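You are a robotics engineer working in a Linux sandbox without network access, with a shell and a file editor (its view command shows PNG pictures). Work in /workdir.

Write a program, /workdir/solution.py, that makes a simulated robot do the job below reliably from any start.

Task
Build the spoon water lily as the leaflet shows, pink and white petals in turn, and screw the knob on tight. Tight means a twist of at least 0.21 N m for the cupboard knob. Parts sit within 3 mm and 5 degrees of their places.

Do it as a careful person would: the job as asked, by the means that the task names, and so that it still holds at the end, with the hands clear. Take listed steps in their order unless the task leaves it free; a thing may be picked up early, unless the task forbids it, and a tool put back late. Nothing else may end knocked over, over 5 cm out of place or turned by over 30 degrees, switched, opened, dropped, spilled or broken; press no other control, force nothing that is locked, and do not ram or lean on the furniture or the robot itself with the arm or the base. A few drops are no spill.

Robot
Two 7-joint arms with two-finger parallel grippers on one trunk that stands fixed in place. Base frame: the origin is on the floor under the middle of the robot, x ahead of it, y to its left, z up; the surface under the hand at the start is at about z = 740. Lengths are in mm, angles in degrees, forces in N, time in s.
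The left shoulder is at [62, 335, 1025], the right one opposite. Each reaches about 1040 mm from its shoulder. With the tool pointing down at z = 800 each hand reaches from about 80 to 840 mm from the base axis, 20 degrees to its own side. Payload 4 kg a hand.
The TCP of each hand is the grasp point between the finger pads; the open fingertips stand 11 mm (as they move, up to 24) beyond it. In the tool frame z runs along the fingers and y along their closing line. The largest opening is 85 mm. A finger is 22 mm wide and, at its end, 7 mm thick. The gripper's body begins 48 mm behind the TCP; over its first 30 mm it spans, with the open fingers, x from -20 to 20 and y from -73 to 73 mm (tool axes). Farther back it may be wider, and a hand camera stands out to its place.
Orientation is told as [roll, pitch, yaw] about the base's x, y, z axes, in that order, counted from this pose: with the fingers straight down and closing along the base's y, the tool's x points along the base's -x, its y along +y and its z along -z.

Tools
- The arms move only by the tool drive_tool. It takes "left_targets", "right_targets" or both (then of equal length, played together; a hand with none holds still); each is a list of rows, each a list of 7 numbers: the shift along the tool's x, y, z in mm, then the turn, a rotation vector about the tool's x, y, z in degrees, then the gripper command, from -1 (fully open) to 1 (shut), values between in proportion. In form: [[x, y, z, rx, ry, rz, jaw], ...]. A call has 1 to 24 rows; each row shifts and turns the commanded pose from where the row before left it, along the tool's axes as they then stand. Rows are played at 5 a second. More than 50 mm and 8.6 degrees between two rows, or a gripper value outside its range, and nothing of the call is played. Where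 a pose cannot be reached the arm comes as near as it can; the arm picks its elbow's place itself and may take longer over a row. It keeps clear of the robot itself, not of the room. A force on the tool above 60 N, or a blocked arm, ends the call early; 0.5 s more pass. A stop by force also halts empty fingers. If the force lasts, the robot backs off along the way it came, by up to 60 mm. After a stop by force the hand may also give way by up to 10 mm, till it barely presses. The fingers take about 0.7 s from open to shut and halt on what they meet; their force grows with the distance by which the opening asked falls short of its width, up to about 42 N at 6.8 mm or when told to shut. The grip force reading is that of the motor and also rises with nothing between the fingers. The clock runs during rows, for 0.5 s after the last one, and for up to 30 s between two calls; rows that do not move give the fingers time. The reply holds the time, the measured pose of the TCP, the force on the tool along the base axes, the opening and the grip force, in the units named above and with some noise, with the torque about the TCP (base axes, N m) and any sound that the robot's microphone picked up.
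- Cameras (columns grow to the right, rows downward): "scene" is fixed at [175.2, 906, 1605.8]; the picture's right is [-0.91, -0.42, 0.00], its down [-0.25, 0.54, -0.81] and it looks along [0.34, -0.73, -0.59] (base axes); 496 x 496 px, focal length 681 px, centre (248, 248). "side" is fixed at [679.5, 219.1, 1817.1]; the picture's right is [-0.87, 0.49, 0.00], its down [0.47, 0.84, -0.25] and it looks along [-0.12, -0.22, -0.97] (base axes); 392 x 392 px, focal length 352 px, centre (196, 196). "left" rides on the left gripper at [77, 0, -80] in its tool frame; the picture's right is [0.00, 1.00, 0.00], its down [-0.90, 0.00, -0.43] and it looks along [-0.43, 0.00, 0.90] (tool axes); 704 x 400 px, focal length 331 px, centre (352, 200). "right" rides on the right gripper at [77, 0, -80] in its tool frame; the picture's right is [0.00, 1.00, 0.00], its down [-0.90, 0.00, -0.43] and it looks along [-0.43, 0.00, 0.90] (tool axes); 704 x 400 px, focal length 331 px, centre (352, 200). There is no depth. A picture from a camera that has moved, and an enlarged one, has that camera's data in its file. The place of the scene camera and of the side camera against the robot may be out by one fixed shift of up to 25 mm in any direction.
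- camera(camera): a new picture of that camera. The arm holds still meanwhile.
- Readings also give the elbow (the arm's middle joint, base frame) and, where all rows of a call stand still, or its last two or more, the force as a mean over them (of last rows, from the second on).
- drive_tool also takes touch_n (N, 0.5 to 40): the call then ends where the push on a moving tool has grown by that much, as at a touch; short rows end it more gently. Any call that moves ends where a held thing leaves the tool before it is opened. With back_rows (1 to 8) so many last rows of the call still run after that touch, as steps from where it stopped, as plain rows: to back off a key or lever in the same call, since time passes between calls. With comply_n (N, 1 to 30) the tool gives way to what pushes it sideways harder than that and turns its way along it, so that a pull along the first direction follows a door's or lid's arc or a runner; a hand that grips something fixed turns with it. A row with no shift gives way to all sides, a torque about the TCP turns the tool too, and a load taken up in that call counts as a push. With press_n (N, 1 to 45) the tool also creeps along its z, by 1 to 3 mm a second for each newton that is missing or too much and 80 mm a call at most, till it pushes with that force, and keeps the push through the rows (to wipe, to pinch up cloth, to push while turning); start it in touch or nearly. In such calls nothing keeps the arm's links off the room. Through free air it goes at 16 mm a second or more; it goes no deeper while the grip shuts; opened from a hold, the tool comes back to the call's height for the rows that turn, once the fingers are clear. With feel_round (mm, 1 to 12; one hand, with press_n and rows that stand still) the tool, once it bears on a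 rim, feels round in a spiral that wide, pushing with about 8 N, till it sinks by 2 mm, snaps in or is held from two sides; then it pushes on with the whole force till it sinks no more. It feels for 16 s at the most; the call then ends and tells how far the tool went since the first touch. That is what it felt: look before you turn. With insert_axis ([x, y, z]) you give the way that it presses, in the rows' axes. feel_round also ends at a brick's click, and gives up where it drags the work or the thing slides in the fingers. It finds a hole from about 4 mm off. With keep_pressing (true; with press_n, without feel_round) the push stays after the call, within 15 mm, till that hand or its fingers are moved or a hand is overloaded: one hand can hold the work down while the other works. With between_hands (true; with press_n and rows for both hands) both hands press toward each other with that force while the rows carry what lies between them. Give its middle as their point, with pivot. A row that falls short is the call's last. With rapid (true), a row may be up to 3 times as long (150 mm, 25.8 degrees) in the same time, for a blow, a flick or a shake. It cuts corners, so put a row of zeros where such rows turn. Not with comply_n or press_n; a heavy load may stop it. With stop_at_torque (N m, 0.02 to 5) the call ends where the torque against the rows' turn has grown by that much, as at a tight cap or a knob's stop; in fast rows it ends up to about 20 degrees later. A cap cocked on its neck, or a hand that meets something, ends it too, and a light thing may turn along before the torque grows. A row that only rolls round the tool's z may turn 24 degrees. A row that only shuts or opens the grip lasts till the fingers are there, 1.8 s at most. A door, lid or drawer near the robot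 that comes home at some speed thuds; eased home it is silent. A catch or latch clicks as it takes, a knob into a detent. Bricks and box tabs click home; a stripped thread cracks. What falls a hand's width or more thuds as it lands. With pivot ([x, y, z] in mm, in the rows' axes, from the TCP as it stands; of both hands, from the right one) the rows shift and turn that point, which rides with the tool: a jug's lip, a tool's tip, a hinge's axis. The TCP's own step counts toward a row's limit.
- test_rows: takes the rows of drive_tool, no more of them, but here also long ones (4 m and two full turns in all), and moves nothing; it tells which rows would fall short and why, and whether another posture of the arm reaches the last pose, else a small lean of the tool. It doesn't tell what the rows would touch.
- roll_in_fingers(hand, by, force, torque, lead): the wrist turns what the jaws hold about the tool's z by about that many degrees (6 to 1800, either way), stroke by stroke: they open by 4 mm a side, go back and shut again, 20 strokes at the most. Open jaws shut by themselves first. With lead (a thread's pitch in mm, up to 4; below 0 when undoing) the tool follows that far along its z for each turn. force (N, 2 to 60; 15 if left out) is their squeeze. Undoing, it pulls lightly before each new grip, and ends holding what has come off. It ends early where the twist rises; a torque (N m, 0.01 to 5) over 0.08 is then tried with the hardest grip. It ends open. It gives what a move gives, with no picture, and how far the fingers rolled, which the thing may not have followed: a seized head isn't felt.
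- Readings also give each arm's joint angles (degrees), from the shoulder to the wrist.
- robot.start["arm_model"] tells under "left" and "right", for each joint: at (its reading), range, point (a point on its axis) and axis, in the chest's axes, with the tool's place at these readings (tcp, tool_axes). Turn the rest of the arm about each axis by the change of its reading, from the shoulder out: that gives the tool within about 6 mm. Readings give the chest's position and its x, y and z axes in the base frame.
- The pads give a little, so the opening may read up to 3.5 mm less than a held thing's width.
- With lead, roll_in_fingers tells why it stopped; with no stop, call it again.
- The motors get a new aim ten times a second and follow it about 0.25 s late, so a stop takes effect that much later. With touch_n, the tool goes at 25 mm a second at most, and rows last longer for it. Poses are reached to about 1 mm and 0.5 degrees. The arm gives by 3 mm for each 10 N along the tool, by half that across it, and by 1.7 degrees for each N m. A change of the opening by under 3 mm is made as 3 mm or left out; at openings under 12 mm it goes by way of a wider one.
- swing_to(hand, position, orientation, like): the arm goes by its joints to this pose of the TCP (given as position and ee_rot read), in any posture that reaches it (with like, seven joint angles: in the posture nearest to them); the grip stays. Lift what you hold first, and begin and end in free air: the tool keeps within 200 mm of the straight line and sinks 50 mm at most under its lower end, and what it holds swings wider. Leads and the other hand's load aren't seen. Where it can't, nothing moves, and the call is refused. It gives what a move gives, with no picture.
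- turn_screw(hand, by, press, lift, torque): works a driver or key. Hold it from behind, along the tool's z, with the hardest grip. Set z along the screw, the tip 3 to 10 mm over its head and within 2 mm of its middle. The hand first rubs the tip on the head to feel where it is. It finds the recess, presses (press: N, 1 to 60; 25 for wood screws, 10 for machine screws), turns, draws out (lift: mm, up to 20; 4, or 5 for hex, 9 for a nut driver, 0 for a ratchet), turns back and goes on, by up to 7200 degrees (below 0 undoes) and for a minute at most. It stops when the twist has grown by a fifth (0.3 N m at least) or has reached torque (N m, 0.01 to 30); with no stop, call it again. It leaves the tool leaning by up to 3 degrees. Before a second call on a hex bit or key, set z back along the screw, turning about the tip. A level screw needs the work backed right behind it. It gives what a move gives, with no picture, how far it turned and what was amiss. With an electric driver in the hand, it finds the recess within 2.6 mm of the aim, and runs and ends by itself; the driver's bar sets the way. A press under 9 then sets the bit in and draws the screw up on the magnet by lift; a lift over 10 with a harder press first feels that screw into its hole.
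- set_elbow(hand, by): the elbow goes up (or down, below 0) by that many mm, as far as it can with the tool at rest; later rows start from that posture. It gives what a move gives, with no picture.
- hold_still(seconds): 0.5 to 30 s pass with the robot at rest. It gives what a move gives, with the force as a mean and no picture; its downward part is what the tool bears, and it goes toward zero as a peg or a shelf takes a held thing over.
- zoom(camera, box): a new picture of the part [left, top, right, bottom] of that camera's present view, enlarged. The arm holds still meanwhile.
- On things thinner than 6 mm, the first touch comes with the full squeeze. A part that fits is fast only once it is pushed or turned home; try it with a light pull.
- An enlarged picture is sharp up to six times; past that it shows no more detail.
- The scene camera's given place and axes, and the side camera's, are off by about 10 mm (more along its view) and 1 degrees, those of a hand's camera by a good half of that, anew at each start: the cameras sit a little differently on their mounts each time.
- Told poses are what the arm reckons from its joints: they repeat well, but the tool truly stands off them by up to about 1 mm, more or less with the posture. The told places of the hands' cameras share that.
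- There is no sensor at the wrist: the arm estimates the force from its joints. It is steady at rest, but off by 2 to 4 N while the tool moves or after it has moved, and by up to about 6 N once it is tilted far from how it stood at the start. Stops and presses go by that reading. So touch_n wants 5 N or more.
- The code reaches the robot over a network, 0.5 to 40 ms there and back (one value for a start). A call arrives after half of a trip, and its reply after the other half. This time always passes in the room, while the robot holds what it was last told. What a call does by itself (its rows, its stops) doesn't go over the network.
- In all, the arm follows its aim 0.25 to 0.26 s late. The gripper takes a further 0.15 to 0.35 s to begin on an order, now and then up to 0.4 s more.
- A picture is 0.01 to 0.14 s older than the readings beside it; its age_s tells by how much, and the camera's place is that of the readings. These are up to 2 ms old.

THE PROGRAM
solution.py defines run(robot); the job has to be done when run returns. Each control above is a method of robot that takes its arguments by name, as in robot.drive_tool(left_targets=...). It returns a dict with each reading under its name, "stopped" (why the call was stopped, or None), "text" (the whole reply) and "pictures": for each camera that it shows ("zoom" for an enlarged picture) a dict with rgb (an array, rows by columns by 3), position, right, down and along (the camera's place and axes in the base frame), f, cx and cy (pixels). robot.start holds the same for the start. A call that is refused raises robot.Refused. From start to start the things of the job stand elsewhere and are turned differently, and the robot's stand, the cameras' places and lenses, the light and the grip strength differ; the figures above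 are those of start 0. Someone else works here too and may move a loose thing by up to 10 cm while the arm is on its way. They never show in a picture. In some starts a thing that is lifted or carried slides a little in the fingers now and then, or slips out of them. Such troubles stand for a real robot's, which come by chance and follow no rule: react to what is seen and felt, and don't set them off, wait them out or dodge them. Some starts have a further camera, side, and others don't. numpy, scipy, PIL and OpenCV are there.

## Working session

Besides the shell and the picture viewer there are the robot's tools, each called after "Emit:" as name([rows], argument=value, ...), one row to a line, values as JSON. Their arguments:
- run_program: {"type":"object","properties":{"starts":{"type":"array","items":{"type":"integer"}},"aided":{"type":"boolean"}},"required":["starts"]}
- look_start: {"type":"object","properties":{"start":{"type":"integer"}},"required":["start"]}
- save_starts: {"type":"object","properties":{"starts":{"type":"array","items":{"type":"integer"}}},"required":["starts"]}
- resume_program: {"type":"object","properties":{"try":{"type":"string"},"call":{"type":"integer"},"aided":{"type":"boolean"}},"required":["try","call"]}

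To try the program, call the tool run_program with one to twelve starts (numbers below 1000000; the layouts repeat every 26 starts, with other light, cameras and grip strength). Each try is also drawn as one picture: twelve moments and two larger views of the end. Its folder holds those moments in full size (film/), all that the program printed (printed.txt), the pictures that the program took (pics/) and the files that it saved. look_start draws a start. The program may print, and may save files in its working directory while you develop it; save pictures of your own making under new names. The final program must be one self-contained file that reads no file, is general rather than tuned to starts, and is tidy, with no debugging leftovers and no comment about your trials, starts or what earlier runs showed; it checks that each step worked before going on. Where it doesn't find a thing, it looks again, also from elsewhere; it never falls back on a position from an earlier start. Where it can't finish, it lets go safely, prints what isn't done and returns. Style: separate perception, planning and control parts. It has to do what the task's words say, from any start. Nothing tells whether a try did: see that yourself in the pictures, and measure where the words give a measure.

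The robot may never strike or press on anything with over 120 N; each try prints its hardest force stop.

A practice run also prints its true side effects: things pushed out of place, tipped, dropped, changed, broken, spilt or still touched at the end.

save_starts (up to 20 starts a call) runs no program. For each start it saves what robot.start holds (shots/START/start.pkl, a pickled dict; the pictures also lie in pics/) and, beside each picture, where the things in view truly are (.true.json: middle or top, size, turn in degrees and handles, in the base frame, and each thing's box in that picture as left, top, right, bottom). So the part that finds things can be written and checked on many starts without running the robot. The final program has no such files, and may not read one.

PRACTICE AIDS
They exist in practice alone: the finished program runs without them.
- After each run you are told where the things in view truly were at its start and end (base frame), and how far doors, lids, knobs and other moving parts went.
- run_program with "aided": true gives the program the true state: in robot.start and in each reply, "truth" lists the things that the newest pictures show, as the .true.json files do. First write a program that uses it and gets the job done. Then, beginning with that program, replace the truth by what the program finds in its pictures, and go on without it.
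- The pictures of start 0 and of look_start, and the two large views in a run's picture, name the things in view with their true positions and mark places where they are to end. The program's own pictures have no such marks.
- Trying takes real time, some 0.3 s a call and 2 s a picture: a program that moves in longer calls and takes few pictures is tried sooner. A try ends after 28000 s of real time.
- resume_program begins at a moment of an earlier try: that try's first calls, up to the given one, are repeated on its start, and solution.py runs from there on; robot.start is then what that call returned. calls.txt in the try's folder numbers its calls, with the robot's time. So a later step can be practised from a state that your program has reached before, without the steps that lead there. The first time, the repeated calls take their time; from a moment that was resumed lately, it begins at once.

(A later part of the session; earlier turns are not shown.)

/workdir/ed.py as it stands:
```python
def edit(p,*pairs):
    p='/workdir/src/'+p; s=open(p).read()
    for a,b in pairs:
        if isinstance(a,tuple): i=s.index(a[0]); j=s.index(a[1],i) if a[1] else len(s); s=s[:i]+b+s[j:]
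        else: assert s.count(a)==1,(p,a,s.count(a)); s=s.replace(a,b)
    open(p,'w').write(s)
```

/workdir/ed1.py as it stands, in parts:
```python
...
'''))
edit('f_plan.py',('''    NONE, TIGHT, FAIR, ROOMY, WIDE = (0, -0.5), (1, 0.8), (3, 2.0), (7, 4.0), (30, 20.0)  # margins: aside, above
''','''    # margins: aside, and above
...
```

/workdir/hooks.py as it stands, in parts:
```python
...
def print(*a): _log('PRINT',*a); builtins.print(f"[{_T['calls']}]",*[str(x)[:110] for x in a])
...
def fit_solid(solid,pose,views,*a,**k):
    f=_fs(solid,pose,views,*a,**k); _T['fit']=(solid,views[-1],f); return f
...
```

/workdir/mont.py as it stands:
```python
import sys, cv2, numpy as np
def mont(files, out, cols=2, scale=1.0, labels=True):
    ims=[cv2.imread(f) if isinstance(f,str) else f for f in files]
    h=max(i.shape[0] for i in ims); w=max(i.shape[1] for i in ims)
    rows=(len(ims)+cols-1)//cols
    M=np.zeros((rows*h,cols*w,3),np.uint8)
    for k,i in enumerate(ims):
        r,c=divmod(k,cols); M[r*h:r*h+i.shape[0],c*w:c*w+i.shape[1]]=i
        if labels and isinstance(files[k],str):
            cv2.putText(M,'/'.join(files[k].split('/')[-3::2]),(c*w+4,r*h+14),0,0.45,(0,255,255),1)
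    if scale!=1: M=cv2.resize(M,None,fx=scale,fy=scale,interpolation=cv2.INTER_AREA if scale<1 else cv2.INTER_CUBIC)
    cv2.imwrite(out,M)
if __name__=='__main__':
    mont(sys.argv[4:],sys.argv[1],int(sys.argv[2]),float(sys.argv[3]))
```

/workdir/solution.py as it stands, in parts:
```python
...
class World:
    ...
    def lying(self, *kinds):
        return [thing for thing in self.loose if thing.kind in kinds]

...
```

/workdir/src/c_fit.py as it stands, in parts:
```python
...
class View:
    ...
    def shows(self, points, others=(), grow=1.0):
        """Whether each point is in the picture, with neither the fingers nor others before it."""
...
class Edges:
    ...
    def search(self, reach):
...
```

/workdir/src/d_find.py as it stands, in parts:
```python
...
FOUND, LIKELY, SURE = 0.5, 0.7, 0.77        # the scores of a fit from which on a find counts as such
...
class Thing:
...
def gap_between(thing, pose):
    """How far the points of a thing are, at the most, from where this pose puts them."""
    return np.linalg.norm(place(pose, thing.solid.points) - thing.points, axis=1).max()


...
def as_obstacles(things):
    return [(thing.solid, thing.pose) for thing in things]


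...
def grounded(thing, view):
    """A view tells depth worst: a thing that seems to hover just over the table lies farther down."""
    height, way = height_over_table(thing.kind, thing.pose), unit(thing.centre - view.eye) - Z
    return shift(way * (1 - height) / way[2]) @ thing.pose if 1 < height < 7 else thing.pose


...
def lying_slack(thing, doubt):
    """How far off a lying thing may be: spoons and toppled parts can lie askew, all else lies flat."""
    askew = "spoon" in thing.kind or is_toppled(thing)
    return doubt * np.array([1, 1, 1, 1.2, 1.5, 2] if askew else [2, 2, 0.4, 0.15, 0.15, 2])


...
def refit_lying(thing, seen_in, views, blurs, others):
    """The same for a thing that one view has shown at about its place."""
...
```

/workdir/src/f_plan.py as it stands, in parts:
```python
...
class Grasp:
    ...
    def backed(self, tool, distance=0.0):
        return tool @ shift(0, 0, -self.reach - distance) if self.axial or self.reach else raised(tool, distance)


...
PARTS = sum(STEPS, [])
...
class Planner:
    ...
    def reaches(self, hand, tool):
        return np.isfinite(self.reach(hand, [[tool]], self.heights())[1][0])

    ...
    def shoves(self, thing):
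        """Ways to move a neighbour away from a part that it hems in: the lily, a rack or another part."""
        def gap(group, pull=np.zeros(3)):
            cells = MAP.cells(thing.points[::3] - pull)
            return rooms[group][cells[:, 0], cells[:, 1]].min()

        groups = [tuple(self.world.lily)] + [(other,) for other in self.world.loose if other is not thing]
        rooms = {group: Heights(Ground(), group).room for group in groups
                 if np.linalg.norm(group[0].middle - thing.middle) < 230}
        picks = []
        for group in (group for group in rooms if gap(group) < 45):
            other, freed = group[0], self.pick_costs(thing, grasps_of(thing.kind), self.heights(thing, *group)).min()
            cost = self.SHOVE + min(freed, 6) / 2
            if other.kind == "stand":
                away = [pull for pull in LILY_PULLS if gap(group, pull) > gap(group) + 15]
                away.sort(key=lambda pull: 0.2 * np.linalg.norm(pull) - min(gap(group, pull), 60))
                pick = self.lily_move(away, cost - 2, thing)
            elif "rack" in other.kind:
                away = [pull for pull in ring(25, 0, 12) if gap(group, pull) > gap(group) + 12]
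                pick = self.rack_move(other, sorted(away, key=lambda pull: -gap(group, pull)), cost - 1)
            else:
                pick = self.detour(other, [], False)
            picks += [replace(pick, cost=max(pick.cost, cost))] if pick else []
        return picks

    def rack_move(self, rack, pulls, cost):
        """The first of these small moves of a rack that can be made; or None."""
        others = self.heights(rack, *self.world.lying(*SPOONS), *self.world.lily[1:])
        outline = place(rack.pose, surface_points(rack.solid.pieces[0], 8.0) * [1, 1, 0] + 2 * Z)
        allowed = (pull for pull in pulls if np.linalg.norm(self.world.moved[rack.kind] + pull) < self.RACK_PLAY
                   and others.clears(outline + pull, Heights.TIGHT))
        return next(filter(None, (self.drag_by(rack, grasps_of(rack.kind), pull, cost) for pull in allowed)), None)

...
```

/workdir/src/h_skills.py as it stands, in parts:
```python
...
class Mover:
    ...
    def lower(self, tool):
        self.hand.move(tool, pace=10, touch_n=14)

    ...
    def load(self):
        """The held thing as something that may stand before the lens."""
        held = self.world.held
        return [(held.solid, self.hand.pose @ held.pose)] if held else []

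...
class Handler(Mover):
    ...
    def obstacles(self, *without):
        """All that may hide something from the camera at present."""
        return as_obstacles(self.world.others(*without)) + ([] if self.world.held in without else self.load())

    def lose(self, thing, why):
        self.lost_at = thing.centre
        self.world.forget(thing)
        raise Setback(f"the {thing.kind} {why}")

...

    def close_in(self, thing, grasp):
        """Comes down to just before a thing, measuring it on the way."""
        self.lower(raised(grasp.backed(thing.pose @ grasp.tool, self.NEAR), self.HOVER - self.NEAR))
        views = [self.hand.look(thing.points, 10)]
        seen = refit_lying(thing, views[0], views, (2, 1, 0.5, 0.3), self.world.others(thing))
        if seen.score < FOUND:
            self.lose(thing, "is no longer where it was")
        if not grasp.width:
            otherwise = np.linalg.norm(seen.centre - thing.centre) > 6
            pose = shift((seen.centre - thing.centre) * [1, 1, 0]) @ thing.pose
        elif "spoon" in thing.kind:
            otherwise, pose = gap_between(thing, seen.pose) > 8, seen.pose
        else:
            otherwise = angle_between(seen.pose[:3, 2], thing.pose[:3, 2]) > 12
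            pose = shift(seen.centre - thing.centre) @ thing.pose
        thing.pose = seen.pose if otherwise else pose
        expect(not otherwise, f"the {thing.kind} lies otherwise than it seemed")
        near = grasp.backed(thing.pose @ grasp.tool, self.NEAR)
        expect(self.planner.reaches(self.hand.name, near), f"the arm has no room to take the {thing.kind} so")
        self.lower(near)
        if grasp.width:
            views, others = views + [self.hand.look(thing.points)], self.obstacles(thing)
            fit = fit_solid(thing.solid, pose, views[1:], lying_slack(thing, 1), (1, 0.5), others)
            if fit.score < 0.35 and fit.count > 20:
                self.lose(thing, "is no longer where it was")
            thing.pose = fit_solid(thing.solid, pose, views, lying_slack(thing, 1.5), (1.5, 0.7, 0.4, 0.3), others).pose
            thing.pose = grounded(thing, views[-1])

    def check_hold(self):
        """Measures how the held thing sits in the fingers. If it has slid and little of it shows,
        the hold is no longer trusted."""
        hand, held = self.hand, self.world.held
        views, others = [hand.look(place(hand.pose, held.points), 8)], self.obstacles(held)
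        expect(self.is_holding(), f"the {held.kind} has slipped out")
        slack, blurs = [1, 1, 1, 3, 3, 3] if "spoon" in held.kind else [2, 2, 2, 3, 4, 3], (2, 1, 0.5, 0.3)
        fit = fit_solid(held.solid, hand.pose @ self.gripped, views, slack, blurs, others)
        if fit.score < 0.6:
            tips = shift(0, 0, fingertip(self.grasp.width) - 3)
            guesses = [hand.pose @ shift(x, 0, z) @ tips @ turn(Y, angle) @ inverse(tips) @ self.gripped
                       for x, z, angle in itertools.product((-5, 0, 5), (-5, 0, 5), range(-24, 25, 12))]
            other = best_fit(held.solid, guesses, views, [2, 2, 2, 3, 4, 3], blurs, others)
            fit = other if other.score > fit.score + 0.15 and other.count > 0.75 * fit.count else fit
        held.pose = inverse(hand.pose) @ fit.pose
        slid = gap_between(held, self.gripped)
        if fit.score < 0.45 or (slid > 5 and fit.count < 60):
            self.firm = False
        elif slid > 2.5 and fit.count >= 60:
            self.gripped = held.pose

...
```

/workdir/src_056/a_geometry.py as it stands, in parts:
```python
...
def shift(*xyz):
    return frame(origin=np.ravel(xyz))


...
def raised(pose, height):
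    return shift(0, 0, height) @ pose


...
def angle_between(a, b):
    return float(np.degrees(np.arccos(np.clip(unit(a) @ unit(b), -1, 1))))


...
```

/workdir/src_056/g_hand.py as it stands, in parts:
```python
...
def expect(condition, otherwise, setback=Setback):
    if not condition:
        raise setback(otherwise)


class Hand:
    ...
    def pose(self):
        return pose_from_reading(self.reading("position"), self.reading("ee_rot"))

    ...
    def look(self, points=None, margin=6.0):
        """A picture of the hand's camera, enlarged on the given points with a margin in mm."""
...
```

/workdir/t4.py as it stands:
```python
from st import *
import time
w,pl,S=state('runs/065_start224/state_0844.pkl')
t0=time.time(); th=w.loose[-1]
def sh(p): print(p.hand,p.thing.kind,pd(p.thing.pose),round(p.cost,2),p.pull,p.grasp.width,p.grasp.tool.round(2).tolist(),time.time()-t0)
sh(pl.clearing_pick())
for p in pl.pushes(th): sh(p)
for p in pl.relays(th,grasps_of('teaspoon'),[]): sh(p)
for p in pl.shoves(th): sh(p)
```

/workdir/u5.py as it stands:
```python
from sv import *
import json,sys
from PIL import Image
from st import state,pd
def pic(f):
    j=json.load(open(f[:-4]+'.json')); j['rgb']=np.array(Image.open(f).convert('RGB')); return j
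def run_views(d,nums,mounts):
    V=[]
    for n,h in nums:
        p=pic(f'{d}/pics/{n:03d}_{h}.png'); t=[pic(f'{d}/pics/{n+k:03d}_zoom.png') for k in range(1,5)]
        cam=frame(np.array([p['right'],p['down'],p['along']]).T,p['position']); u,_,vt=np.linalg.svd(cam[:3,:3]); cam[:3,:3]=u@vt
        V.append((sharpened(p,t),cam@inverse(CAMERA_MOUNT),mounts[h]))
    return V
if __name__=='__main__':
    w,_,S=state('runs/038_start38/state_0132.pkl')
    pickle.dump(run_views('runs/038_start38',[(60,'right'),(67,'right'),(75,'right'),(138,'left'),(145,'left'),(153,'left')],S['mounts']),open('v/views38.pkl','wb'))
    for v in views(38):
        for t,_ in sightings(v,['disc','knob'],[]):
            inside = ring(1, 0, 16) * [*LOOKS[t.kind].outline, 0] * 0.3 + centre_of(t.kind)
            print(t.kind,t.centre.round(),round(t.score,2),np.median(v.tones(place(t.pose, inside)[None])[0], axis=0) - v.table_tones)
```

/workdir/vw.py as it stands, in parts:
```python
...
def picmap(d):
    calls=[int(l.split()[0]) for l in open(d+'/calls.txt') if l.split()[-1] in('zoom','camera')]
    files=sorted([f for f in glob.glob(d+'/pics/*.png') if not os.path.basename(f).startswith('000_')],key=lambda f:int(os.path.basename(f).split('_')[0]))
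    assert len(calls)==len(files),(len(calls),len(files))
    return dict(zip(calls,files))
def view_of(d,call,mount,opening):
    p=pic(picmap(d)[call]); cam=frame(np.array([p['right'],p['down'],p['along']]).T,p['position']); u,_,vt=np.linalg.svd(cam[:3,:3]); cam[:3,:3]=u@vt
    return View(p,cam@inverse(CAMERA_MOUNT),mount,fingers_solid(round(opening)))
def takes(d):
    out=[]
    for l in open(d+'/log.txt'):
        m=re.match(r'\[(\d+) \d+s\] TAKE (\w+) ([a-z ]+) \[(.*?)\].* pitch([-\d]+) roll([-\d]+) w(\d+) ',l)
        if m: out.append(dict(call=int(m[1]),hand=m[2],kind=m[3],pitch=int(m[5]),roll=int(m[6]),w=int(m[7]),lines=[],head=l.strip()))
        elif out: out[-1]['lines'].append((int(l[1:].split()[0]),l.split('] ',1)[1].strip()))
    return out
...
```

```bash
cd /workdir; grep -v "check_hold\|measure_base\|take width\|let_go\|insert\|confirm" runs/066_start224/log.txt | cut -c1-175 | head -100
```

```text
[844 1178s] TAKE right small hub [ 653.7 -154.4  798.7] yaw149.3 tilt0.0 pitch-0 roll-0 w24 lean0 DRAG slot None cost 6.1
[873 1222s]    find_lily d=[-0.1   1.81  0.  ] r=[ 0.  -0.   0.5] score 0.84 n387 
[887 1230s]    look_over [654. -66. 810.] []  
[887 1230s]    drag pull [  0. 100.   0.] moved {'small hub': array([ 0.6, 90.5,  0. ])}  
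[887 1230s] TAKE left teaspoon [591.2  60.8 740.3] yaw-43.4 tilt28.2 pitch-30 roll-0 w8 lean2 CLEAR slot None cost 0.7
[897 1251s]    LOSE teaspoon [591.2  60.8 740.3] yaw-43.4 tilt28.2 opening 16.4
[897 1251s]    close_in FAIL score 0.37 n39 [590.6  41.5 783. ] yaw-57.6 tilt135.0
[897 1251s] PRINT Trying again: the teaspoon is no longer where it was.
[897 1251s]    at left [27. 51.  0. 71.  0. 56. 17.] [596.  54. 811.] open 16.4
[937 1280s]    review +teaspoon [590.5  60.6 740.2] yaw-43.3 tilt26.6 s0.70
[937 1280s]    look_over [625.  28. 748.] []  cpu4
[937 1280s] TAKE right teaspoon [590.5  60.6 740.2] yaw-43.3 tilt26.6 pitch-20 roll-0 w8 lean7 CLEAR slot None cost 0.6
[947 1304s]    LOSE teaspoon [590.5  60.6 740.2] yaw-43.3 tilt26.6 opening 16.4
[947 1304s]    close_in FAIL score 0.28 n40 [579.6  41.2 768.6] yaw-44.5 tilt68.7
[947 1304s] PRINT Trying again: the teaspoon is no longer where it was.
[947 1304s]    at right [ 33.  62.   0.  48.  -7.  72. -74.] [594.  57. 810.] open 16.4
[987 1333s]    review +teaspoon [591.   59.2 740.2] yaw-43.3 tilt26.4 s0.71
[987 1333s]    look_over [624.  29. 749.] []  cpu4
[987 1333s] TAKE left teaspoon [591.   59.2 740.2] yaw-43.3 tilt26.4 pitch-30 roll-0 w8 lean4 CLEAR slot None cost 1.7
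[997 1360s]    LOSE teaspoon [591.   59.2 740.2] yaw-43.3 tilt26.4 opening 16.4
[997 1360s]    close_in FAIL score 0.43 n35 [592.5  55.  755. ] yaw-73.2 tilt62.3
[997 1360s] PRINT Trying again: the teaspoon is no longer where it was.
[997 1360s]    at left [26. 50. -0. 74. -1. 52. 17.] [597.  55. 812.] open 16.4
[1037 1388s]    review +teaspoon [590.5  60.2 740.2] yaw-43.6 tilt26.6 s0.70
[1037 1388s]    look_over [625.  27. 750.] []  cpu4
[1037 1388s] TAKE right teaspoon [590.5  60.2 740.2] yaw-43.6 tilt26.6 pitch-20 roll-0 w8 lean7 CLEAR slot None cost 1.6
[1048 1417s]    LOSE teaspoon [590.5  60.2 740.2] yaw-43.6 tilt26.6 opening 16.1
[1048 1417s]    close_in FAIL score 0.40 n33 [649.4  33.8 788.5] yaw149.0 tilt131.4
[1048 1417s] PRINT Trying again: the teaspoon is no longer where it was.
[1048 1417s]    at right [ 33.  62.   1.  47.  -8.  73. -74.] [595.  56. 811.] open 16.1
[1088 1446s]    review +teaspoon [591.2  59.5 740.2] yaw-42.9 tilt26.0 s0.71
[1088 1446s]    look_over [624.  28. 749.] []  cpu4
[1088 1446s] TAKE left teaspoon [591.2  59.5 740.2] yaw-42.9 tilt26.0 pitch-30 roll-0 w8 lean4 CLEAR slot None cost 2.7
[1098 1473s]    LOSE teaspoon [591.2  59.5 740.2] yaw-42.9 tilt26.0 opening 15.7
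[1098 1473s]    close_in FAIL score 0.44 n23 [597.   55.6 757.9] yaw-75.3 tilt65.8
[1098 1473s] PRINT Trying again: the teaspoon is no longer where it was.
[1098 1473s]    at left [26. 50. -1. 74.  0. 52. 16.] [596.  54. 812.] open 15.7
[1138 1502s]    review +teaspoon [590.4  60.6 740.2] yaw-43.3 tilt26.6 s0.69
[1138 1502s]    look_over [625.  28. 750.] []  cpu4
[1138 1502s] TAKE right teaspoon [590.4  60.6 740.2] yaw-43.3 tilt26.6 pitch-20 roll-0 w8 lean7 CLEAR slot None cost 2.6
[1148 1531s]    LOSE teaspoon [590.4  60.6 740.2] yaw-43.3 tilt26.6 opening 15.7
[1148 1531s]    close_in FAIL score 0.33 n65 [648.   29.2 794.8] yaw165.6 tilt153.3
[1148 1531s] PRINT Trying again: the teaspoon is no longer where it was.
[1148 1531s]    at right [ 33.  62.   0.  48.  -7.  72. -74.] [594.  57. 811.] open 15.7
[1188 1560s]    review +teaspoon [591.2  59.4 740.2] yaw-43.1 tilt26.0 s0.72
[1188 1560s]    look_over [624.  29. 749.] []  cpu4
[1188 1560s] TAKE left teaspoon [591.2  59.4 740.2] yaw-43.1 tilt26.0 pitch-30 roll-0 w8 lean4 CLEAR slot None cost 3.7
[1198 1586s]    close_in FAIL score 0.38 n35 [592.7  55.7 755.5] yaw-73.7 tilt63.4
[1198 1586s] PRINT Trying again: the teaspoon lies otherwise than it seemed.
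[1198 1586s]    at left [26. 50. -1. 74.  0. 52. 16.] [596.  54. 811.] open 16.1
[1199 1588s] TAKE right teaspoon [598.1  66.4 741. ] yaw-52.3 tilt27.4 pitch-30 roll-0 w8 lean3 CLEAR slot None cost 3.7
[1210 1614s]    LOSE teaspoon [598.1  66.4 741. ] yaw-52.3 tilt27.4 opening 16.4
[1210 1614s]    close_in FAIL score 0.50 n49 [587.   49.3 755.9] yaw-60.8 tilt60.9
[1210 1614s] PRINT Trying again: the teaspoon is no longer where it was.
[1210 1614s]    at right [ 38.  63.   2.  45.   0.  73. -89.] [600.  65. 812.] open 16.4
[1250 1643s]    review +teaspoon [591.3  59.2 740.2] yaw-43.4 tilt26.7 s0.70
[1250 1643s]    look_over [627.  30. 749.] []  cpu4
[1250 1643s] TAKE left teaspoon [591.3  59.2 740.2] yaw-43.4 tilt26.7 pitch-30 roll-0 w8 lean3 CLEAR slot None cost 4.7
[1259 1667s]    LOSE teaspoon [591.3  59.2 740.2] yaw-43.4 tilt26.7 opening 16.1
[1259 1667s]    close_in FAIL score 0.29 n44 [590.3  38.  768.8] yaw-46.3 tilt49.7
[1259 1667s] PRINT Trying again: the teaspoon is no longer where it was.
[1259 1667s]    at left [26. 50. -0. 73. -1. 54. 17.] [597.  54. 811.] open 16.1
[1299 1694s]    review +teaspoon [590.4  60.1 740.2] yaw-43.5 tilt26.6 s0.70
[1299 1694s]    look_over [625.  27. 749.] []  cpu4
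[1299 1694s] TAKE right teaspoon [590.4  60.1 740.2] yaw-43.5 tilt26.6 pitch-30 roll-0 w8 lean3 CLEAR slot None cost 4.7
[1310 1722s]    LOSE teaspoon [590.4  60.1 740.2] yaw-43.5 tilt26.6 opening 16.1
[1310 1722s]    close_in FAIL score 0.36 n51 [585.4  34.7 767.3] yaw-42.3 tilt47.6
[1310 1722s] PRINT Trying again: the teaspoon is no longer where it was.
[1310 1722s]    at right [ 38.  60.   1.  51.   2.  69. -81.] [596.  55. 811.] open 16.1
[1350 1751s]    review +teaspoon [591.1  59.5 740.2] yaw-43.2 tilt26.2 s0.72
[1350 1751s]    look_over [624.  28. 749.] []  cpu3
[1350 1751s] TAKE left teaspoon [591.1  59.5 740.2] yaw-43.2 tilt26.2 pitch-30 roll-0 w8 lean4 CLEAR slot None cost 5.7
[1360 1776s]    close_in FAIL score 0.51 n36 [593.6  47.2 770.3] yaw-70.7 tilt98.6
[1360 1776s] PRINT Trying again: the teaspoon lies otherwise than it seemed.
[1360 1776s]    at left [26. 50. -1. 74. -0. 53. 17.] [597.  54. 812.] open 15.7
[1361 1778s] TAKE right teaspoon [599.6  63.4 740.3] yaw-53.2 tilt27.1 pitch-30 roll-0 w8 lean4 CLEAR slot None cost 5.7
[1373 1804s]    close_in FAIL score 0.55 n89 [632.   68.7 790.6] yaw-90.8 tilt49.6
[1373 1804s] PRINT Trying again: the teaspoon lies otherwise than it seemed.
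[1373 1804s]    at right [ 38.  65.   1.  40.   2.  78. -89.] [602.  62. 811.] open 15.7
[1374 1806s] TAKE right teaspoon [632.   68.7 790.6] yaw-90.8 tilt49.6 pitch-20 roll-0 w8 lean30 CLEAR slot None cost 1.1
[1382 1824s]    close_in FAIL score 0.71 n43 [664.6   3.4 789.6] yaw124.5 tilt52.1
[1382 1824s] PRINT Trying again: the teaspoon lies otherwise than it seemed.
[1382 1824s]    at right [ 20.  59.  -3.  53. -30.  67.  84.] [636.  50. 856.] open 15.7
[1383 1826s] TAKE left teaspoon [ 599.6 -207.6  740.7] yaw-167.7 tilt28.6 pitch-5 roll-0 w8 lean24 CLEAR slot None cost 6.0
[1396 1860s]    close_in d=[-0.56 -0.44  0.19] r=[ 0.8  0.2 -0.4] score 0.82 n335 
[1433 1903s]    review +teaspoon [426.6  11.  741.2] yaw-0.3 tilt28.5 s0.83
[1433 1903s]    look_over [474.  11. 752.] []  
[1433 1903s] TAKE right small hub [653.7 -65.7 797.5] yaw149.7 tilt0.0 pitch-0 roll-0 w24 lean0 DRAG slot None cost 6.0
[1460 1954s]    find_lily d=[ 0.33  0.24 -0.  ] r=[0.  0.  0.2] score 0.84 n387 
[1474 1962s]    review -teaspoon [644.1  -9.4 757.7] yaw112.7 tilt12.2; +teaspoon [590.5  60.2 741.1] yaw-43.3 tilt28.9 s0.81
[1474 1962s]    look_over [ 589. -171.  810.] []  
[1474 1962s]    drag pull [ -65.   -112.58    0.  ] moved {'small hub': array([-63.5, -15.4,   0. ]), 'long rack': array([0., 0., 0.])}  cpu4
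[1474 1962s] TAKE right teaspoon [ 481.2 -378.7  741.2] yaw40.2 tilt27.3 pitch5 roll-0 w8 lean32 direct slot 1 cost 0.4
[1484 1983s]    close_in d=[-0.36 -0.4  -0.09] r=[-0.3  0.8 -0.2] score 0.78 n210 
[1514 2019s]    call drive_tool {'touch_n': 7} stopped: stopped in row 8 (right hand): touch {} [566.9, -184.1, 843.3] [0.4, -0.8, 1.5] 8.0 [0.09, -0.01, 0.05]
[1519 2026s] TAKE right teaspoon [426.6  11.  741.2] yaw-0.3 tilt28.5 pitch5 roll-0 w8 lean33 direct slot 2 cost 0.5
[1532 2048s]    close_in d=[ 0.07 -0.8   0.1 ] r=[ 0.2 -0.3  0.3] score 0.77 n220 
[1562 2080s] TAKE right teaspoon [ 589.1 -471.1  742.2] yaw-102.6 tilt27.6 pitch-5 roll-0 w8 lean23 direct slot 4 cost 1.4
[1573 2099s]    close_in d=[ 1.99 -0.6  -0.59] r=[-1.5  0.2  0.6] score 0.82 n334 
[1603 2132s] TAKE right teaspoon [ 629.  -437.8  742.1] yaw3.1 tilt28.6 pitch-10 roll-0 w8 lean19 direct slot 3 cost 1.5
```

```bash
cd /workdir; python mont.py v/top.png 2 0.8 runs/066_start224/fit_0897_close_in_FAIL.jpg runs/066_start224/fit_0947_close_in_FAIL.jpg runs/066_start224/fit_1310_close_in_FAIL.jpg runs/066_start224/fit_1373_close_in_FAIL.jpg; sed -n 110,240p src/c_fit.py
```

```text
    return {"rgb": np.clip(rough, 0, 255).astype(np.uint8), **{key: picture[key] * side for key in ("f", "cx", "cy")}}


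def edge_strength(tags, slopes):
    """How much a change of (brightness, redness, yellowness), going outward, suits each tag."""
    light, red, yellow = slopes.transpose(2, 0, 1)
    plain = np.sqrt(light ** 2 + 2 * red ** 2 + 2 * yellow ** 2)
    suited = {
        "hole": 0.6 * light,
        "pink": 0.7 * yellow - 1.3 * red,
        "purple": 0.8 * yellow - 0.4 * red,
        "white": np.maximum(1.6 * yellow - 0.5 * light, -light),
        "green": red,
        "orange": np.maximum(-0.8 * red - 0.6 * yellow, 0.35 * plain),
        "yellow": -yellow,
        "wood": np.maximum(-2.5 * red - 1.5 * yellow, 0.5 * plain),
        "black": 0.5 * light + yellow,
    }
    strength = plain
    for tag in set(tags) & set(suited):
        strength = np.where((tags == tag)[:, None], np.maximum(suited[tag], 0), strength)
    return strength


class Edges:
    """A solid's visible edge points in one view, and the picture's edges found across each."""

    CHOICES = 4

    def __init__(self, view, solid, pose, reach, others=(), spacing=1.5):
        local, direction, outward, tags = solid.visible_edges(place(inverse(pose), view.eye), spacing)
        seen = view.shows(place(pose, local), others)
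        self.view, self.local, self.tags = view, local[seen], tags[seen]
        self.scale = view.scale_at(place(pose, solid.middle))
        self.pixels = view.project(place(pose, self.local))
        run = view.project(place(pose, self.local + 0.1 * direction[seen])) - self.pixels
        self.normals = unit(run[:, ::-1] * [1, -1])
        out = view.project(place(pose, self.local + 0.1 * outward[seen])) - self.pixels
        self.normals *= np.where((out * self.normals).sum(1) < 0, -1, 1)[:, None]
        self.offsets = self.weights = np.zeros((0, self.CHOICES))
        if len(self.local):
            self.search(int(np.clip(reach * self.scale, 4, 70)))

    def search(self, reach):
        steps = np.arange(-reach - 2, reach + 3)
        lines = self.pixels[:, None] + steps[None, :, None] * self.normals[:, None]
        beside = self.normals[:, None, ::-1] * [1, -1]
        profile = sum(self.view.sample(lines + k * beside) for k in (-1.5, 0, 1.5)) / 3
        level = cv2.blur(profile, (13, 1), borderType=cv2.BORDER_REPLICATE)[:, 1:-1]
        strength = edge_strength(self.tags, (profile[:, 2:] - profile[:, :-2]) / (2 * level) @ TONES)
        before, here, after = strength[:, :-2], strength[:, 1:-1], strength[:, 2:]
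        peaks = np.where((here > before) & (here >= after), here, 0)
        exact = steps[2:-2] + 0.5 * (before - after) / np.minimum(before - 2 * here + after, -1e-9)
        best = np.argsort(-peaks, axis=1)[:, :self.CHOICES]
        power = np.take_along_axis(peaks, best, 1) ** 2
        self.offsets = np.where(power > 0, np.take_along_axis(exact, best, 1), 0) / self.scale
        self.weights = power / (power + 0.03 ** 2) * np.sqrt(power / (power.max(1, keepdims=True) + 1e-9))

    def travel(self, pose):
        """How far each point has moved across its edge, in mm, if the solid has this pose."""
        return ((self.view.project(place(pose, self.local)) - self.pixels) * self.normals).sum(1) / self.scale

    def pull(self, travel, blur):
        """For each point the gap to the edge that it most likely belongs to, and the trust in it."""
        gaps = self.offsets - travel[:, None]
        odds = self.weights * np.exp(-0.5 * (gaps / max(blur, 0.7 / self.scale)) ** 2)
        total = odds.sum(1)
        return (odds * gaps).sum(1) / (total + 1e-9), total / (total + 0.15)


@dataclass
class Fit:
    pose: np.ndarray
    score: float                # share of the visible edge points that lie on an edge
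    count: int
    shares: dict                # that share for each tag


def nudged(pose, pivot, step):
    """The pose shifted by step[:3] and turned by step[3:] about a point of it, in its own axes."""
    return pose @ shift(pivot + step[:3]) @ turn(step[3:]) @ shift(-pivot)


def fit_solid(solid, pose, views, slack, blurs=(3.0, 1.5, 0.7, 0.3), others=(), spacing=1.5):
    """Moves a solid onto the edges in the views. Slack is the doubt about the first pose:
    three shifts and three turns in the solid's own axes."""
    step, probes = np.zeros(6), np.eye(6) * 0.01
    stiffness = np.diag(1 / np.square(slack))
    for blur in blurs:
        now = nudged(pose, solid.middle, step)
        edges = [Edges(view, solid, now, 3 * blur + 0.5, others, spacing) for view in views]
        slopes = np.vstack([np.stack([e.travel(nudged(pose, solid.middle, step + probe)) / 0.01
                                      for probe in probes], 1) for e in edges])
        for _ in range(5):
            now = nudged(pose, solid.middle, step)
            gaps, trust = np.hstack([e.pull(e.travel(now), blur) for e in edges])
            weighted = slopes.T * trust / (2 * blur) ** 2
            step = step + np.linalg.solve(weighted @ slopes + stiffness, weighted @ gaps - stiffness @ step)
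    pose = nudged(pose, solid.middle, step)
    trust = np.hstack([e.pull(e.travel(pose), blurs[-1])[1] for e in edges])
    tags = np.hstack([e.tags for e in edges])
    shares = {tag: float(trust[tags == tag].mean()) for tag in set(tags)}
    return Fit(pose, float(trust.sum() / (len(trust) + 5)), len(trust), shares)


def best_fit(solid, poses, views, slack, blurs=(3.0, 1.5, 0.7, 0.3), others=(), finalists=3, doubt=lambda pose: 0):
    """The best fit from many first guesses: all are tried roughly, the best few finely."""
    def merit(fit):
        return fit.score - doubt(fit.pose)

    spacing = max(solid.radius / 25, 1.0)
    rough = [fit_solid(solid, pose, views, slack, blurs[:2], others, 2 * spacing) for pose in poses]
    return max((fit_solid(solid, fit.pose, views, slack, blurs[1:], others, spacing)
                for fit in sorted(rough, key=merit)[-finalists:]), key=merit)


def fit_mount(marks):
    """Where the camera truly sits on the hand, and the largest miss of that fit. Each mark is a pose
    of the tool, and where one and the same point then lay in the camera's frame."""
    def mount(x):
        return CAMERA_MOUNT @ shift(x[:3]) @ turn(x[3:6])

    def misses(x):
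        gaps = [(place(inverse(tool @ mount(x)), x[6:]) - seen, unit(seen)) for tool, seen in marks]
        return np.concatenate([gap - 0.8 * (gap @ depth) * depth for gap, depth in gaps])

    first = np.r_[np.zeros(6), place(marks[0][0] @ CAMERA_MOUNT, marks[0][1])]
    best = least_squares(lambda x: np.r_[misses(x) / 0.2, x[:6] / [4, 4, 8, 0.6, 0.6, 0.6]], first).x
    return mount(best), np.abs(misses(best)).max()
```

View /workdir/v/top.png

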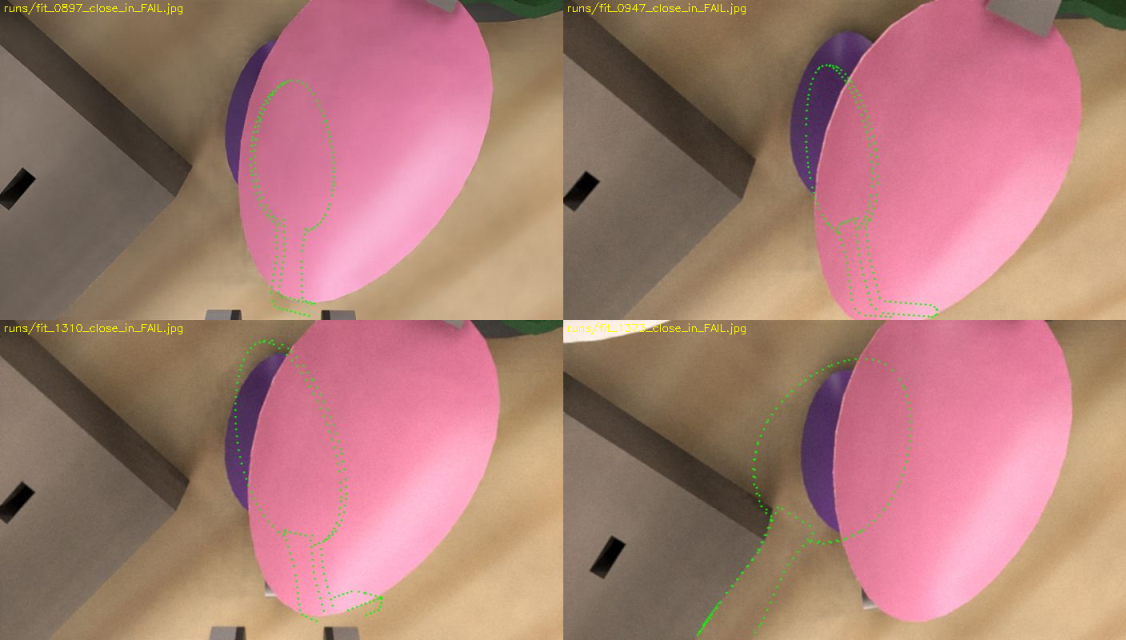

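```bash
cd /workdir; cat > t5.py <<'E'
from vw import *
import sys
R=[]
for d in ['runs/065_start%d'%s for s in range(216,228)]:
    pm=picmap(d)
    for t in takes(d):
        f=f"{d}/state_{t['call']:04d}.pkl"
        if not os.path.exists(f) or t['kind']=='stand': continue
        zs=[c for c in sorted(pm) if c>t['call']][:2]
        if len(zs)<2 or not any('close_in' in l for _,l in t['lines']): continue
        S=pickle.load(open(f,'rb')); T=[Thing(*x) for k in('fixed','loose','lily') for x in S[k]]
        pos=np.array(re.search(r'\[([-\d. ]+)\] yaw',t['head'])[1].split(),float)
        th=min((x for x in T if x.kind==t['kind']),key=lambda x:np.linalg.norm(x.pose[:3,3]-pos))
        v=view_of(d,zs[1],S['mounts'][t['hand']],t['w']+8 if t['w'] else 0)
        a=v.shows(th.points).mean(); b=v.shows(th.points,as_obstacles([x for x in T if x is not th])).mean()
        R.append((round(b,2),round(a,2),d[-3:],t['call'],t['kind'],t['w'],[l[:70] for _,l in t['lines'] if 'close_in' in l][0][-22:]))
R.sort(); print(len(R)); [print(r) for r in R[:22]]
E
python t5.py
```

```text
325
(np.float64(0.0), np.float64(1.0), '224', 1132, 'teaspoon', 0, '8.1] yaw146.1 tilt96.5')
(np.float64(0.04), np.float64(0.06), '220', 1075, 'teaspoon', 0, ' 0. 0.] score 0.67 n23')
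(np.float64(0.08), np.float64(0.17), '224', 248, 'teaspoon', 0, ' 0. 0.] score 0.69 n30')
(np.float64(0.47), np.float64(0.76), '223', 1059, 'teaspoon', 8, ' -0.1] score 0.76 n207')
(np.float64(0.48), np.float64(0.48), '227', 1106, 'teaspoon', 8, '  0.5] score 0.81 n148')
(np.float64(0.5), np.float64(0.5), '225', 278, 'long rack', 80, ' -0. ] score 0.82 n833')
(np.float64(0.5), np.float64(0.5), '225', 612, 'long rack', 80, ' -0.5] score 0.82 n836')
(np.float64(0.53), np.float64(0.53), '225', 897, 'teaspoon', 8, ' -0.5] score 0.81 n206')
(np.float64(0.55), np.float64(1.0), '221', 1158, 'teaspoon', 0, '0. 0.] score 0.78 n182')
(np.float64(0.58), np.float64(0.58), '220', 511, 'pink spoon', 10, '  0.5] score 0.76 n219')
(np.float64(0.58), np.float64(0.58), '221', 482, 'white spoon', 10, '5 1.3] score 0.80 n253')
(np.float64(0.6), np.float64(0.6), '217', 1018, 'teaspoon', 8, ' -0.1] score 0.81 n167')
(np.float64(0.6), np.float64(0.6), '222', 493, 'pink spoon', 10, '  0.4] score 0.78 n212')
(np.float64(0.6), np.float64(0.6), '224', 616, 'pink spoon', 10, ' -0.3] score 0.72 n207')
(np.float64(0.61), np.float64(0.61), '221', 418, 'white spoon', 10, '4.2] yaw85.2 tilt138.2')
(np.float64(0.62), np.float64(0.62), '221', 1381, 'teaspoon', 8, '  0.4] score 0.76 n219')
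(np.float64(0.62), np.float64(0.62), '223', 413, 'pink spoon', 10, '  0.1] score 0.79 n219')
(np.float64(0.62), np.float64(0.63), '220', 1105, 'teaspoon', 8, '2.6] yaw101.0 tilt29.1')
(np.float64(0.62), np.float64(0.65), '223', 1218, 'teaspoon', 8, ' -0.1] score 0.81 n209')
(np.float64(0.62), np.float64(0.68), '226', 513, 'white spoon', 10, '  0.3] score 0.82 n201')
(np.float64(0.63), np.float64(0.63), '221', 442, 'pink spoon', 10, ' -0.2] score 0.76 n215')
(np.float64(0.64), np.float64(0.64), '216', 215, 'teaspoon', 8, ' -0.1] score 0.81 n198')
```

```bash
cd /workdir; python - <<'E'
from ed import edit
s=open('src/h_skills.py').read()
a=s.index('    def close_in(self'); b=s.index('    def check_hold(self')
new='''    def close_in(self, thing, grasp):
        """Comes down to just before a thing, measuring it on the way unless it is hidden."""
        self.lower(raised(grasp.backed(thing.pose @ grasp.tool, self.NEAR), self.HOVER - self.NEAR))
        views, others = [self.hand.look(thing.points, 10)], self.obstacles(thing)
        in_sight = views[0].shows(thing.points, others).mean() > 0.35
        if in_sight:
            self.check_place(thing, grasp, views[0])
        near = grasp.backed(thing.pose @ grasp.tool, self.NEAR)
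        expect(self.planner.reaches(self.hand.name, near), f"the arm has no room to take the {thing.kind} so")
        self.lower(near)
        if in_sight and grasp.width:
            views.append(self.hand.look(thing.points))
            fit = fit_solid(thing.solid, thing.pose, views[1:], lying_slack(thing, 1), (1, 0.5), others)
            if fit.score < 0.35 and fit.count > 20:
                self.lose(thing, "is no longer where it was")
            fit = fit_solid(thing.solid, thing.pose, views, lying_slack(thing, 1.5), (1.5, 0.7, 0.4, 0.3), others)
            thing.pose = grounded(Thing(thing.kind, fit.pose), views[-1])

    def check_place(self, thing, grasp, view):
        """Makes sure by a close view that a thing lies as the grasp needs it to."""
        seen = refit_lying(thing, view, [view], (2, 1, 0.5, 0.3), self.world.others(thing))
        if seen.score < FOUND:
            self.lose(thing, "is no longer where it was")
        if not grasp.width:
            otherwise = np.linalg.norm(seen.centre - thing.centre) > 6
            pose = shift((seen.centre - thing.centre) * [1, 1, 0]) @ thing.pose
        elif "spoon" in thing.kind:
            otherwise, pose = gap_between(thing, seen.pose) > 8, seen.pose
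        else:
            otherwise = angle_between(seen.pose[:3, 2], thing.pose[:3, 2]) > 12
            pose = shift(seen.centre - thing.centre) @ thing.pose
        thing.pose = seen.pose if otherwise else pose
        expect(not otherwise, f"the {thing.kind} lies otherwise than it seemed")

'''
open('src/h_skills.py','w').write(s[:a]+new+s[b:])
E
sed -i 's/^_STOP=.*/_STOP=1130/' hooks.py; python build.py hooks.py runs/065_start224/state_0844.pkl; sed -i 's/^_STOP=.*/_STOP=10**9/' hooks.py
```

```text
(no output)
```

Emit:
resume_program(try="065_start224", call=844)

```text
start 224: the program ran to its end; ended at 1548 s after 287 calls; force stops 0; side effects: sl high spoon4 is still touched; picture: runs/067_start224/film.png
truly, at the start (base frame, mm): lily stand middle [654.0, -154.0, 795.0], turned 96.0 degrees; tart tin middle [470.0, -208.0, 748.0], turned -179.0 degrees; large hub middle [525.0, -450.0, 756.0], turned -90.0 degrees; soup spoon middle [828.0, 166.0, 743.0], turned 123.0 degrees; soup spoon middle [329.0, 172.0, 743.0], turned 30.0 degrees; soup spoon middle [616.0, 119.0, 760.0], turned -9.0 degrees; soup spoon middle [436.0, -19.0, 743.0], turned -83.0 degrees; soup spoon middle [756.0, 298.0, 743.0], turned 65.0 degrees; soup spoon middle [474.0, 266.0, 743.0], turned -117.0 degrees; soup spoon middle [506.0, -16.0, 743.0], turned -23.0 degrees; soup spoon middle [473.0, 99.0, 743.0], turned 60.0 degrees; small hub middle [427.0, -352.0, 761.0], turned -42.0 degrees; teaspoon middle [615.0, 37.0, 742.0], turned -44.0 degrees; teaspoon middle [507.0, -358.0, 742.0], turned 40.0 degrees; teaspoon middle [663.0, -436.0, 742.0], turned 3.0 degrees; teaspoon middle [691.0, -293.0, 761.0], turned -146.0 degrees
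truly, at the end (base frame, mm): lily stand middle [654.0, -60.0, 795.0], turned 103.0 degrees; tart tin middle [654.0, -59.0, 770.0], turned -153.0 degrees; large hub middle [654.0, -59.0, 780.0], turned 155.0 degrees; soup spoon middle [591.0, -30.0, 787.0], turned 155.0 degrees; soup spoon middle [631.0, 6.0, 787.0], turned 110.0 degrees; soup spoon middle [684.0, 3.0, 787.0], turned 65.0 degrees; soup spoon middle [677.0, -125.0, 787.0], turned -70.0 degrees; soup spoon middle [717.0, -89.0, 787.0], turned -25.0 degrees; soup spoon middle [588.0, -83.0, 787.0], turned -160.0 degrees; soup spoon middle [624.0, -122.0, 787.0], turned -115.0 degrees; soup spoon middle [719.0, -36.0, 787.0], turned 20.0 degrees; small hub middle [653.0, -59.0, 818.0], turned 91.0 degrees; teaspoon middle [652.0, -11.0, 817.0], turned 91.0 degrees; teaspoon middle [696.0, -83.0, 817.0], turned -29.0 degrees; teaspoon middle [663.0, -436.0, 742.0], turned 3.0 degrees; teaspoon middle [611.0, -36.0, 817.0], turned 151.0 degrees
[911] Trying again: a move was stopped: stopped in row 6 (left hand): the force on the tool changed by as much as wa
[915] Trying again: a move was stopped: stopped in row 6 (left hand): the force on the tool changed by as much as wa
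```

```bash
cd /workdir; cat runs/067_start224/log.txt | cut -c1-215 | head -48
```

```text
[844 1178s] TAKE right small hub [ 653.7 -154.4  798.7] yaw149.3 tilt0.0 pitch-0 roll-0 w24 lean0 DRAG slot None cost 6.1
[852 1196s]    measure_base d=[-0.08 -0.01 -0.96] r=[-0.   0.  -0.1] score 0.81 n340 
[873 1222s]    find_lily d=[0.4  0.33 0.  ] r=[ 0.  -0.   0.3] score 0.83 n387 
[887 1230s]    look_over [653. -60. 810.] []  
[887 1230s]    drag pull [  0. 100.   0.] moved {'small hub': array([ 0.1, 94.2,  0. ])}  
[887 1230s] TAKE left teaspoon [591.2  60.8 740.3] yaw-43.4 tilt28.2 pitch-30 roll-0 w8 lean2 CLEAR slot None cost 0.7
[898 1253s]    close_in d=[0. 0. 0.] r=[0. 0. 0.] score 0.82 n282 
[908 1263s]    check_hold d=[4.73 0.45 6.6 ] r=[  0.3 -13.6   0.1] score 0.58 n34 
[908 1263s]    take width 8.0  
[911 1269s]    call drive_tool {'touch_n': 14} stopped: stopped in row 6 (left hand): touch {} [429.6, 9.9, 817.4] [-0.7, 1.9, -1.0] 8.0 [-0.28, -0.1, -0.03]
[911 1272s] PRINT Trying again: a move was stopped: stopped in row 6 (left hand): the force on the tool changed by as much as was asked; the commanded pose now lies on the row's line, as far along as the tool got.
[911 1272s]    at left [ 37.  43.  -0.  88.  -7.  56. -33.] [430.  10. 817.] open 8.0
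[915 1277s]    call drive_tool {'touch_n': 14} stopped: stopped in row 6 (left hand): touch {} [429.3, 10.1, 815.6] [0.1, 1.8, 0.1] 8.4 [-0.15, 0.04, -0.04]
[915 1280s] PRINT Trying again: a move was stopped: stopped in row 6 (left hand): the force on the tool changed by as much as was asked; the commanded pose now lies on the row's line, as far along as the tool got.
[915 1280s]    at left [ 37.  44.  -0.  88.  -6.  56. -33.] [429.  10. 816.] open 8.4
[921 1287s]    check_hold d=[-16.86  -0.46   2.81] r=[ 2.6 52.5  6.1] score 0.82 n136 
[926 1295s]    let_go [427.6  11.1 741.4] yaw0.2 tilt24.7  
[944 1310s]    review +teaspoon [422.6  12.3 740.6] yaw-6.1 tilt28.6 s0.82
[944 1310s]    look_over [474.  11. 752.] []  
[944 1310s] TAKE left teaspoon [422.6  12.3 740.6] yaw-6.1 tilt28.6 pitch5 roll-0 w8 lean34 direct slot 5 cost 0.5
[955 1336s]    close_in d=[ 0.29 -0.56  0.85] r=[ 0.3 -0.5  0.3] score 0.80 n220 
[965 1347s]    check_hold d=[-0.51 -0.02  0.17] r=[-0.2  0.2 -0.5] score 0.71 n24 
[965 1347s]    take width 8.0  
[969 1355s]    measure_base d=[ 0.5  -1.19 -0.07] r=[ 0.  -0.  -3.5] score 0.85 n382 
[971 1356s]    check_hold d=[-0.02  0.02  0.01] r=[-0. -0. -0.] score 0.71 n24 
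[975 1360s]    check_hold d=[-0.19  0.06  0.25] r=[ 0.3 -0.2  0.4] score 0.70 n24 
[977 1361s]    measure_base d=[0.16 0.11 0.04] r=[-0. -0. -0.] score 0.83 n382 
[984 1370s]    insert slot 5 lean 5 d=[-0.46  0.14 -1.43] r=[ 0.1  0.2 -0.1] F=[-1.6, 1.2, 5.2]  
[987 1374s]    let_go [654.6 -39.5 802. ] yaw85.8 tilt0.2  
[989 1375s]    confirm d=[-1.69  0.3  -0.04] r=[0.1 1.8 0.3] score 0.78 n60 
[989 1375s] TAKE right small hub [653.4 -59.  797.7] yaw146.0 tilt0.0 pitch-0 roll-0 w24 lean0 CLEAR slot None cost 0.0
[1001 1392s]    measure_base d=[-0.85 -0.09 -0.02] r=[0.1 0.  0.1] score 0.82 n301 
[1013 1406s]    measure_base d=[0.48 0.02 0.15] r=[0.  0.  0.9] score 0.82 n287 
[1013 1406s]    line_up LINE 4.1 -> -0.9 score 0.82 n287 
[1013 1406s] TAKE right teaspoon [ 481.2 -378.7  741.2] yaw40.2 tilt27.3 pitch5 roll-0 w8 lean32 direct slot 3 cost 0.5
[1026 1423s]    close_in d=[ 0.04 -0.66 -0.2 ] r=[-0.6  1.  -0.1] score 0.81 n337 
[1034 1431s]    check_hold d=[-0.32  0.11 -0.15] r=[ 0.2  0.3 -0.1] score 0.79 n117 
[1034 1431s]    take width 8.0  
[1038 1438s]    measure_base d=[-0.06  1.28 -0.31] r=[ 0. -0. -0.] score 0.81 n330 
[1040 1439s]    check_hold d=[ 0.62 -0.19  0.28] r=[-0.1 -0.5  0.2] score 0.78 n116 
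[1044 1443s]    check_hold d=[0.16 0.22 0.29] r=[ 0.2  0.1 -0.3] score 0.78 n116 
[1046 1444s]    measure_base d=[-0.82 -0.34 -0.01] r=[-0.   0.  -0.1] score 0.76 n60 
[1049 1449s]    insert slot 3 lean 5 d=[ 0.26  0.15 -2.07] r=[-0.1 -0.  -0.3] F=[-1.0, -1.7, 4.3]  
[1052 1453s]    let_go [671.8 -70.2 801.1] yaw-29.5 tilt0.2  
[1054 1454s]    confirm d=[ 0.82  0.17 -0.47] r=[0.1 1.1 0.4] score 0.80 n159 
[1054 1454s] TAKE right teaspoon [ 599.6 -207.6  740.7] yaw-167.7 tilt28.6 pitch10 roll-0 w8 lean38 direct slot 0 cost 0.6
[1067 1474s]    close_in d=[-0.5  -0.02 -0.08] r=[ 1.2  0.4 -0.1] score 0.79 n343 
[1077 1484s]    check_hold d=[-0.    0.17 -0.11] r=[1.1 0.3 0.4] score 0.79 n119 
```

```bash
cd /workdir; python - <<'E'
from ed import edit
edit('f_plan.py',('''                away.sort(key=lambda pull: 0.2 * np.linalg.norm(pull) - min(gap(group, pull), 60))
''','''                away.sort(key=lambda pull: 0.2 * np.linalg.norm(pull) - min(gap(group, pull), 60)
                          + 20 * self.overhung(pull))
'''),
('''    def rack_move(self, rack, pulls, cost):''','''    def overhung(self, pull):
        """How many loose parts the petals would reach over if the lily were moved by so much."""
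        middle = self.world.lily[0].middle + pull
        return sum(np.linalg.norm((thing.centre - middle)[:2]) < 135 for thing in self.world.lying(*PARTS))

    def rack_move(self, rack, pulls, cost):'''))
E
python t4.py | head -1; python build.py hooks.py; grep -n "_STOP=" solution.py
```

```text
right small hub [ 653.7 -154.4  798.7] yaw149.3 tilt0.0 6.11 [35.   60.62  0.  ] 24 [[-0.99, -0.13, 0.0, 0.0], [-0.13, 0.99, 0.0, 0.0], [0.0, 0.0, -1.0, 53.14], [0.0, 0.0, 0.0, 1.0]] 8.323315382003784
2724:_STOP=10**9
```

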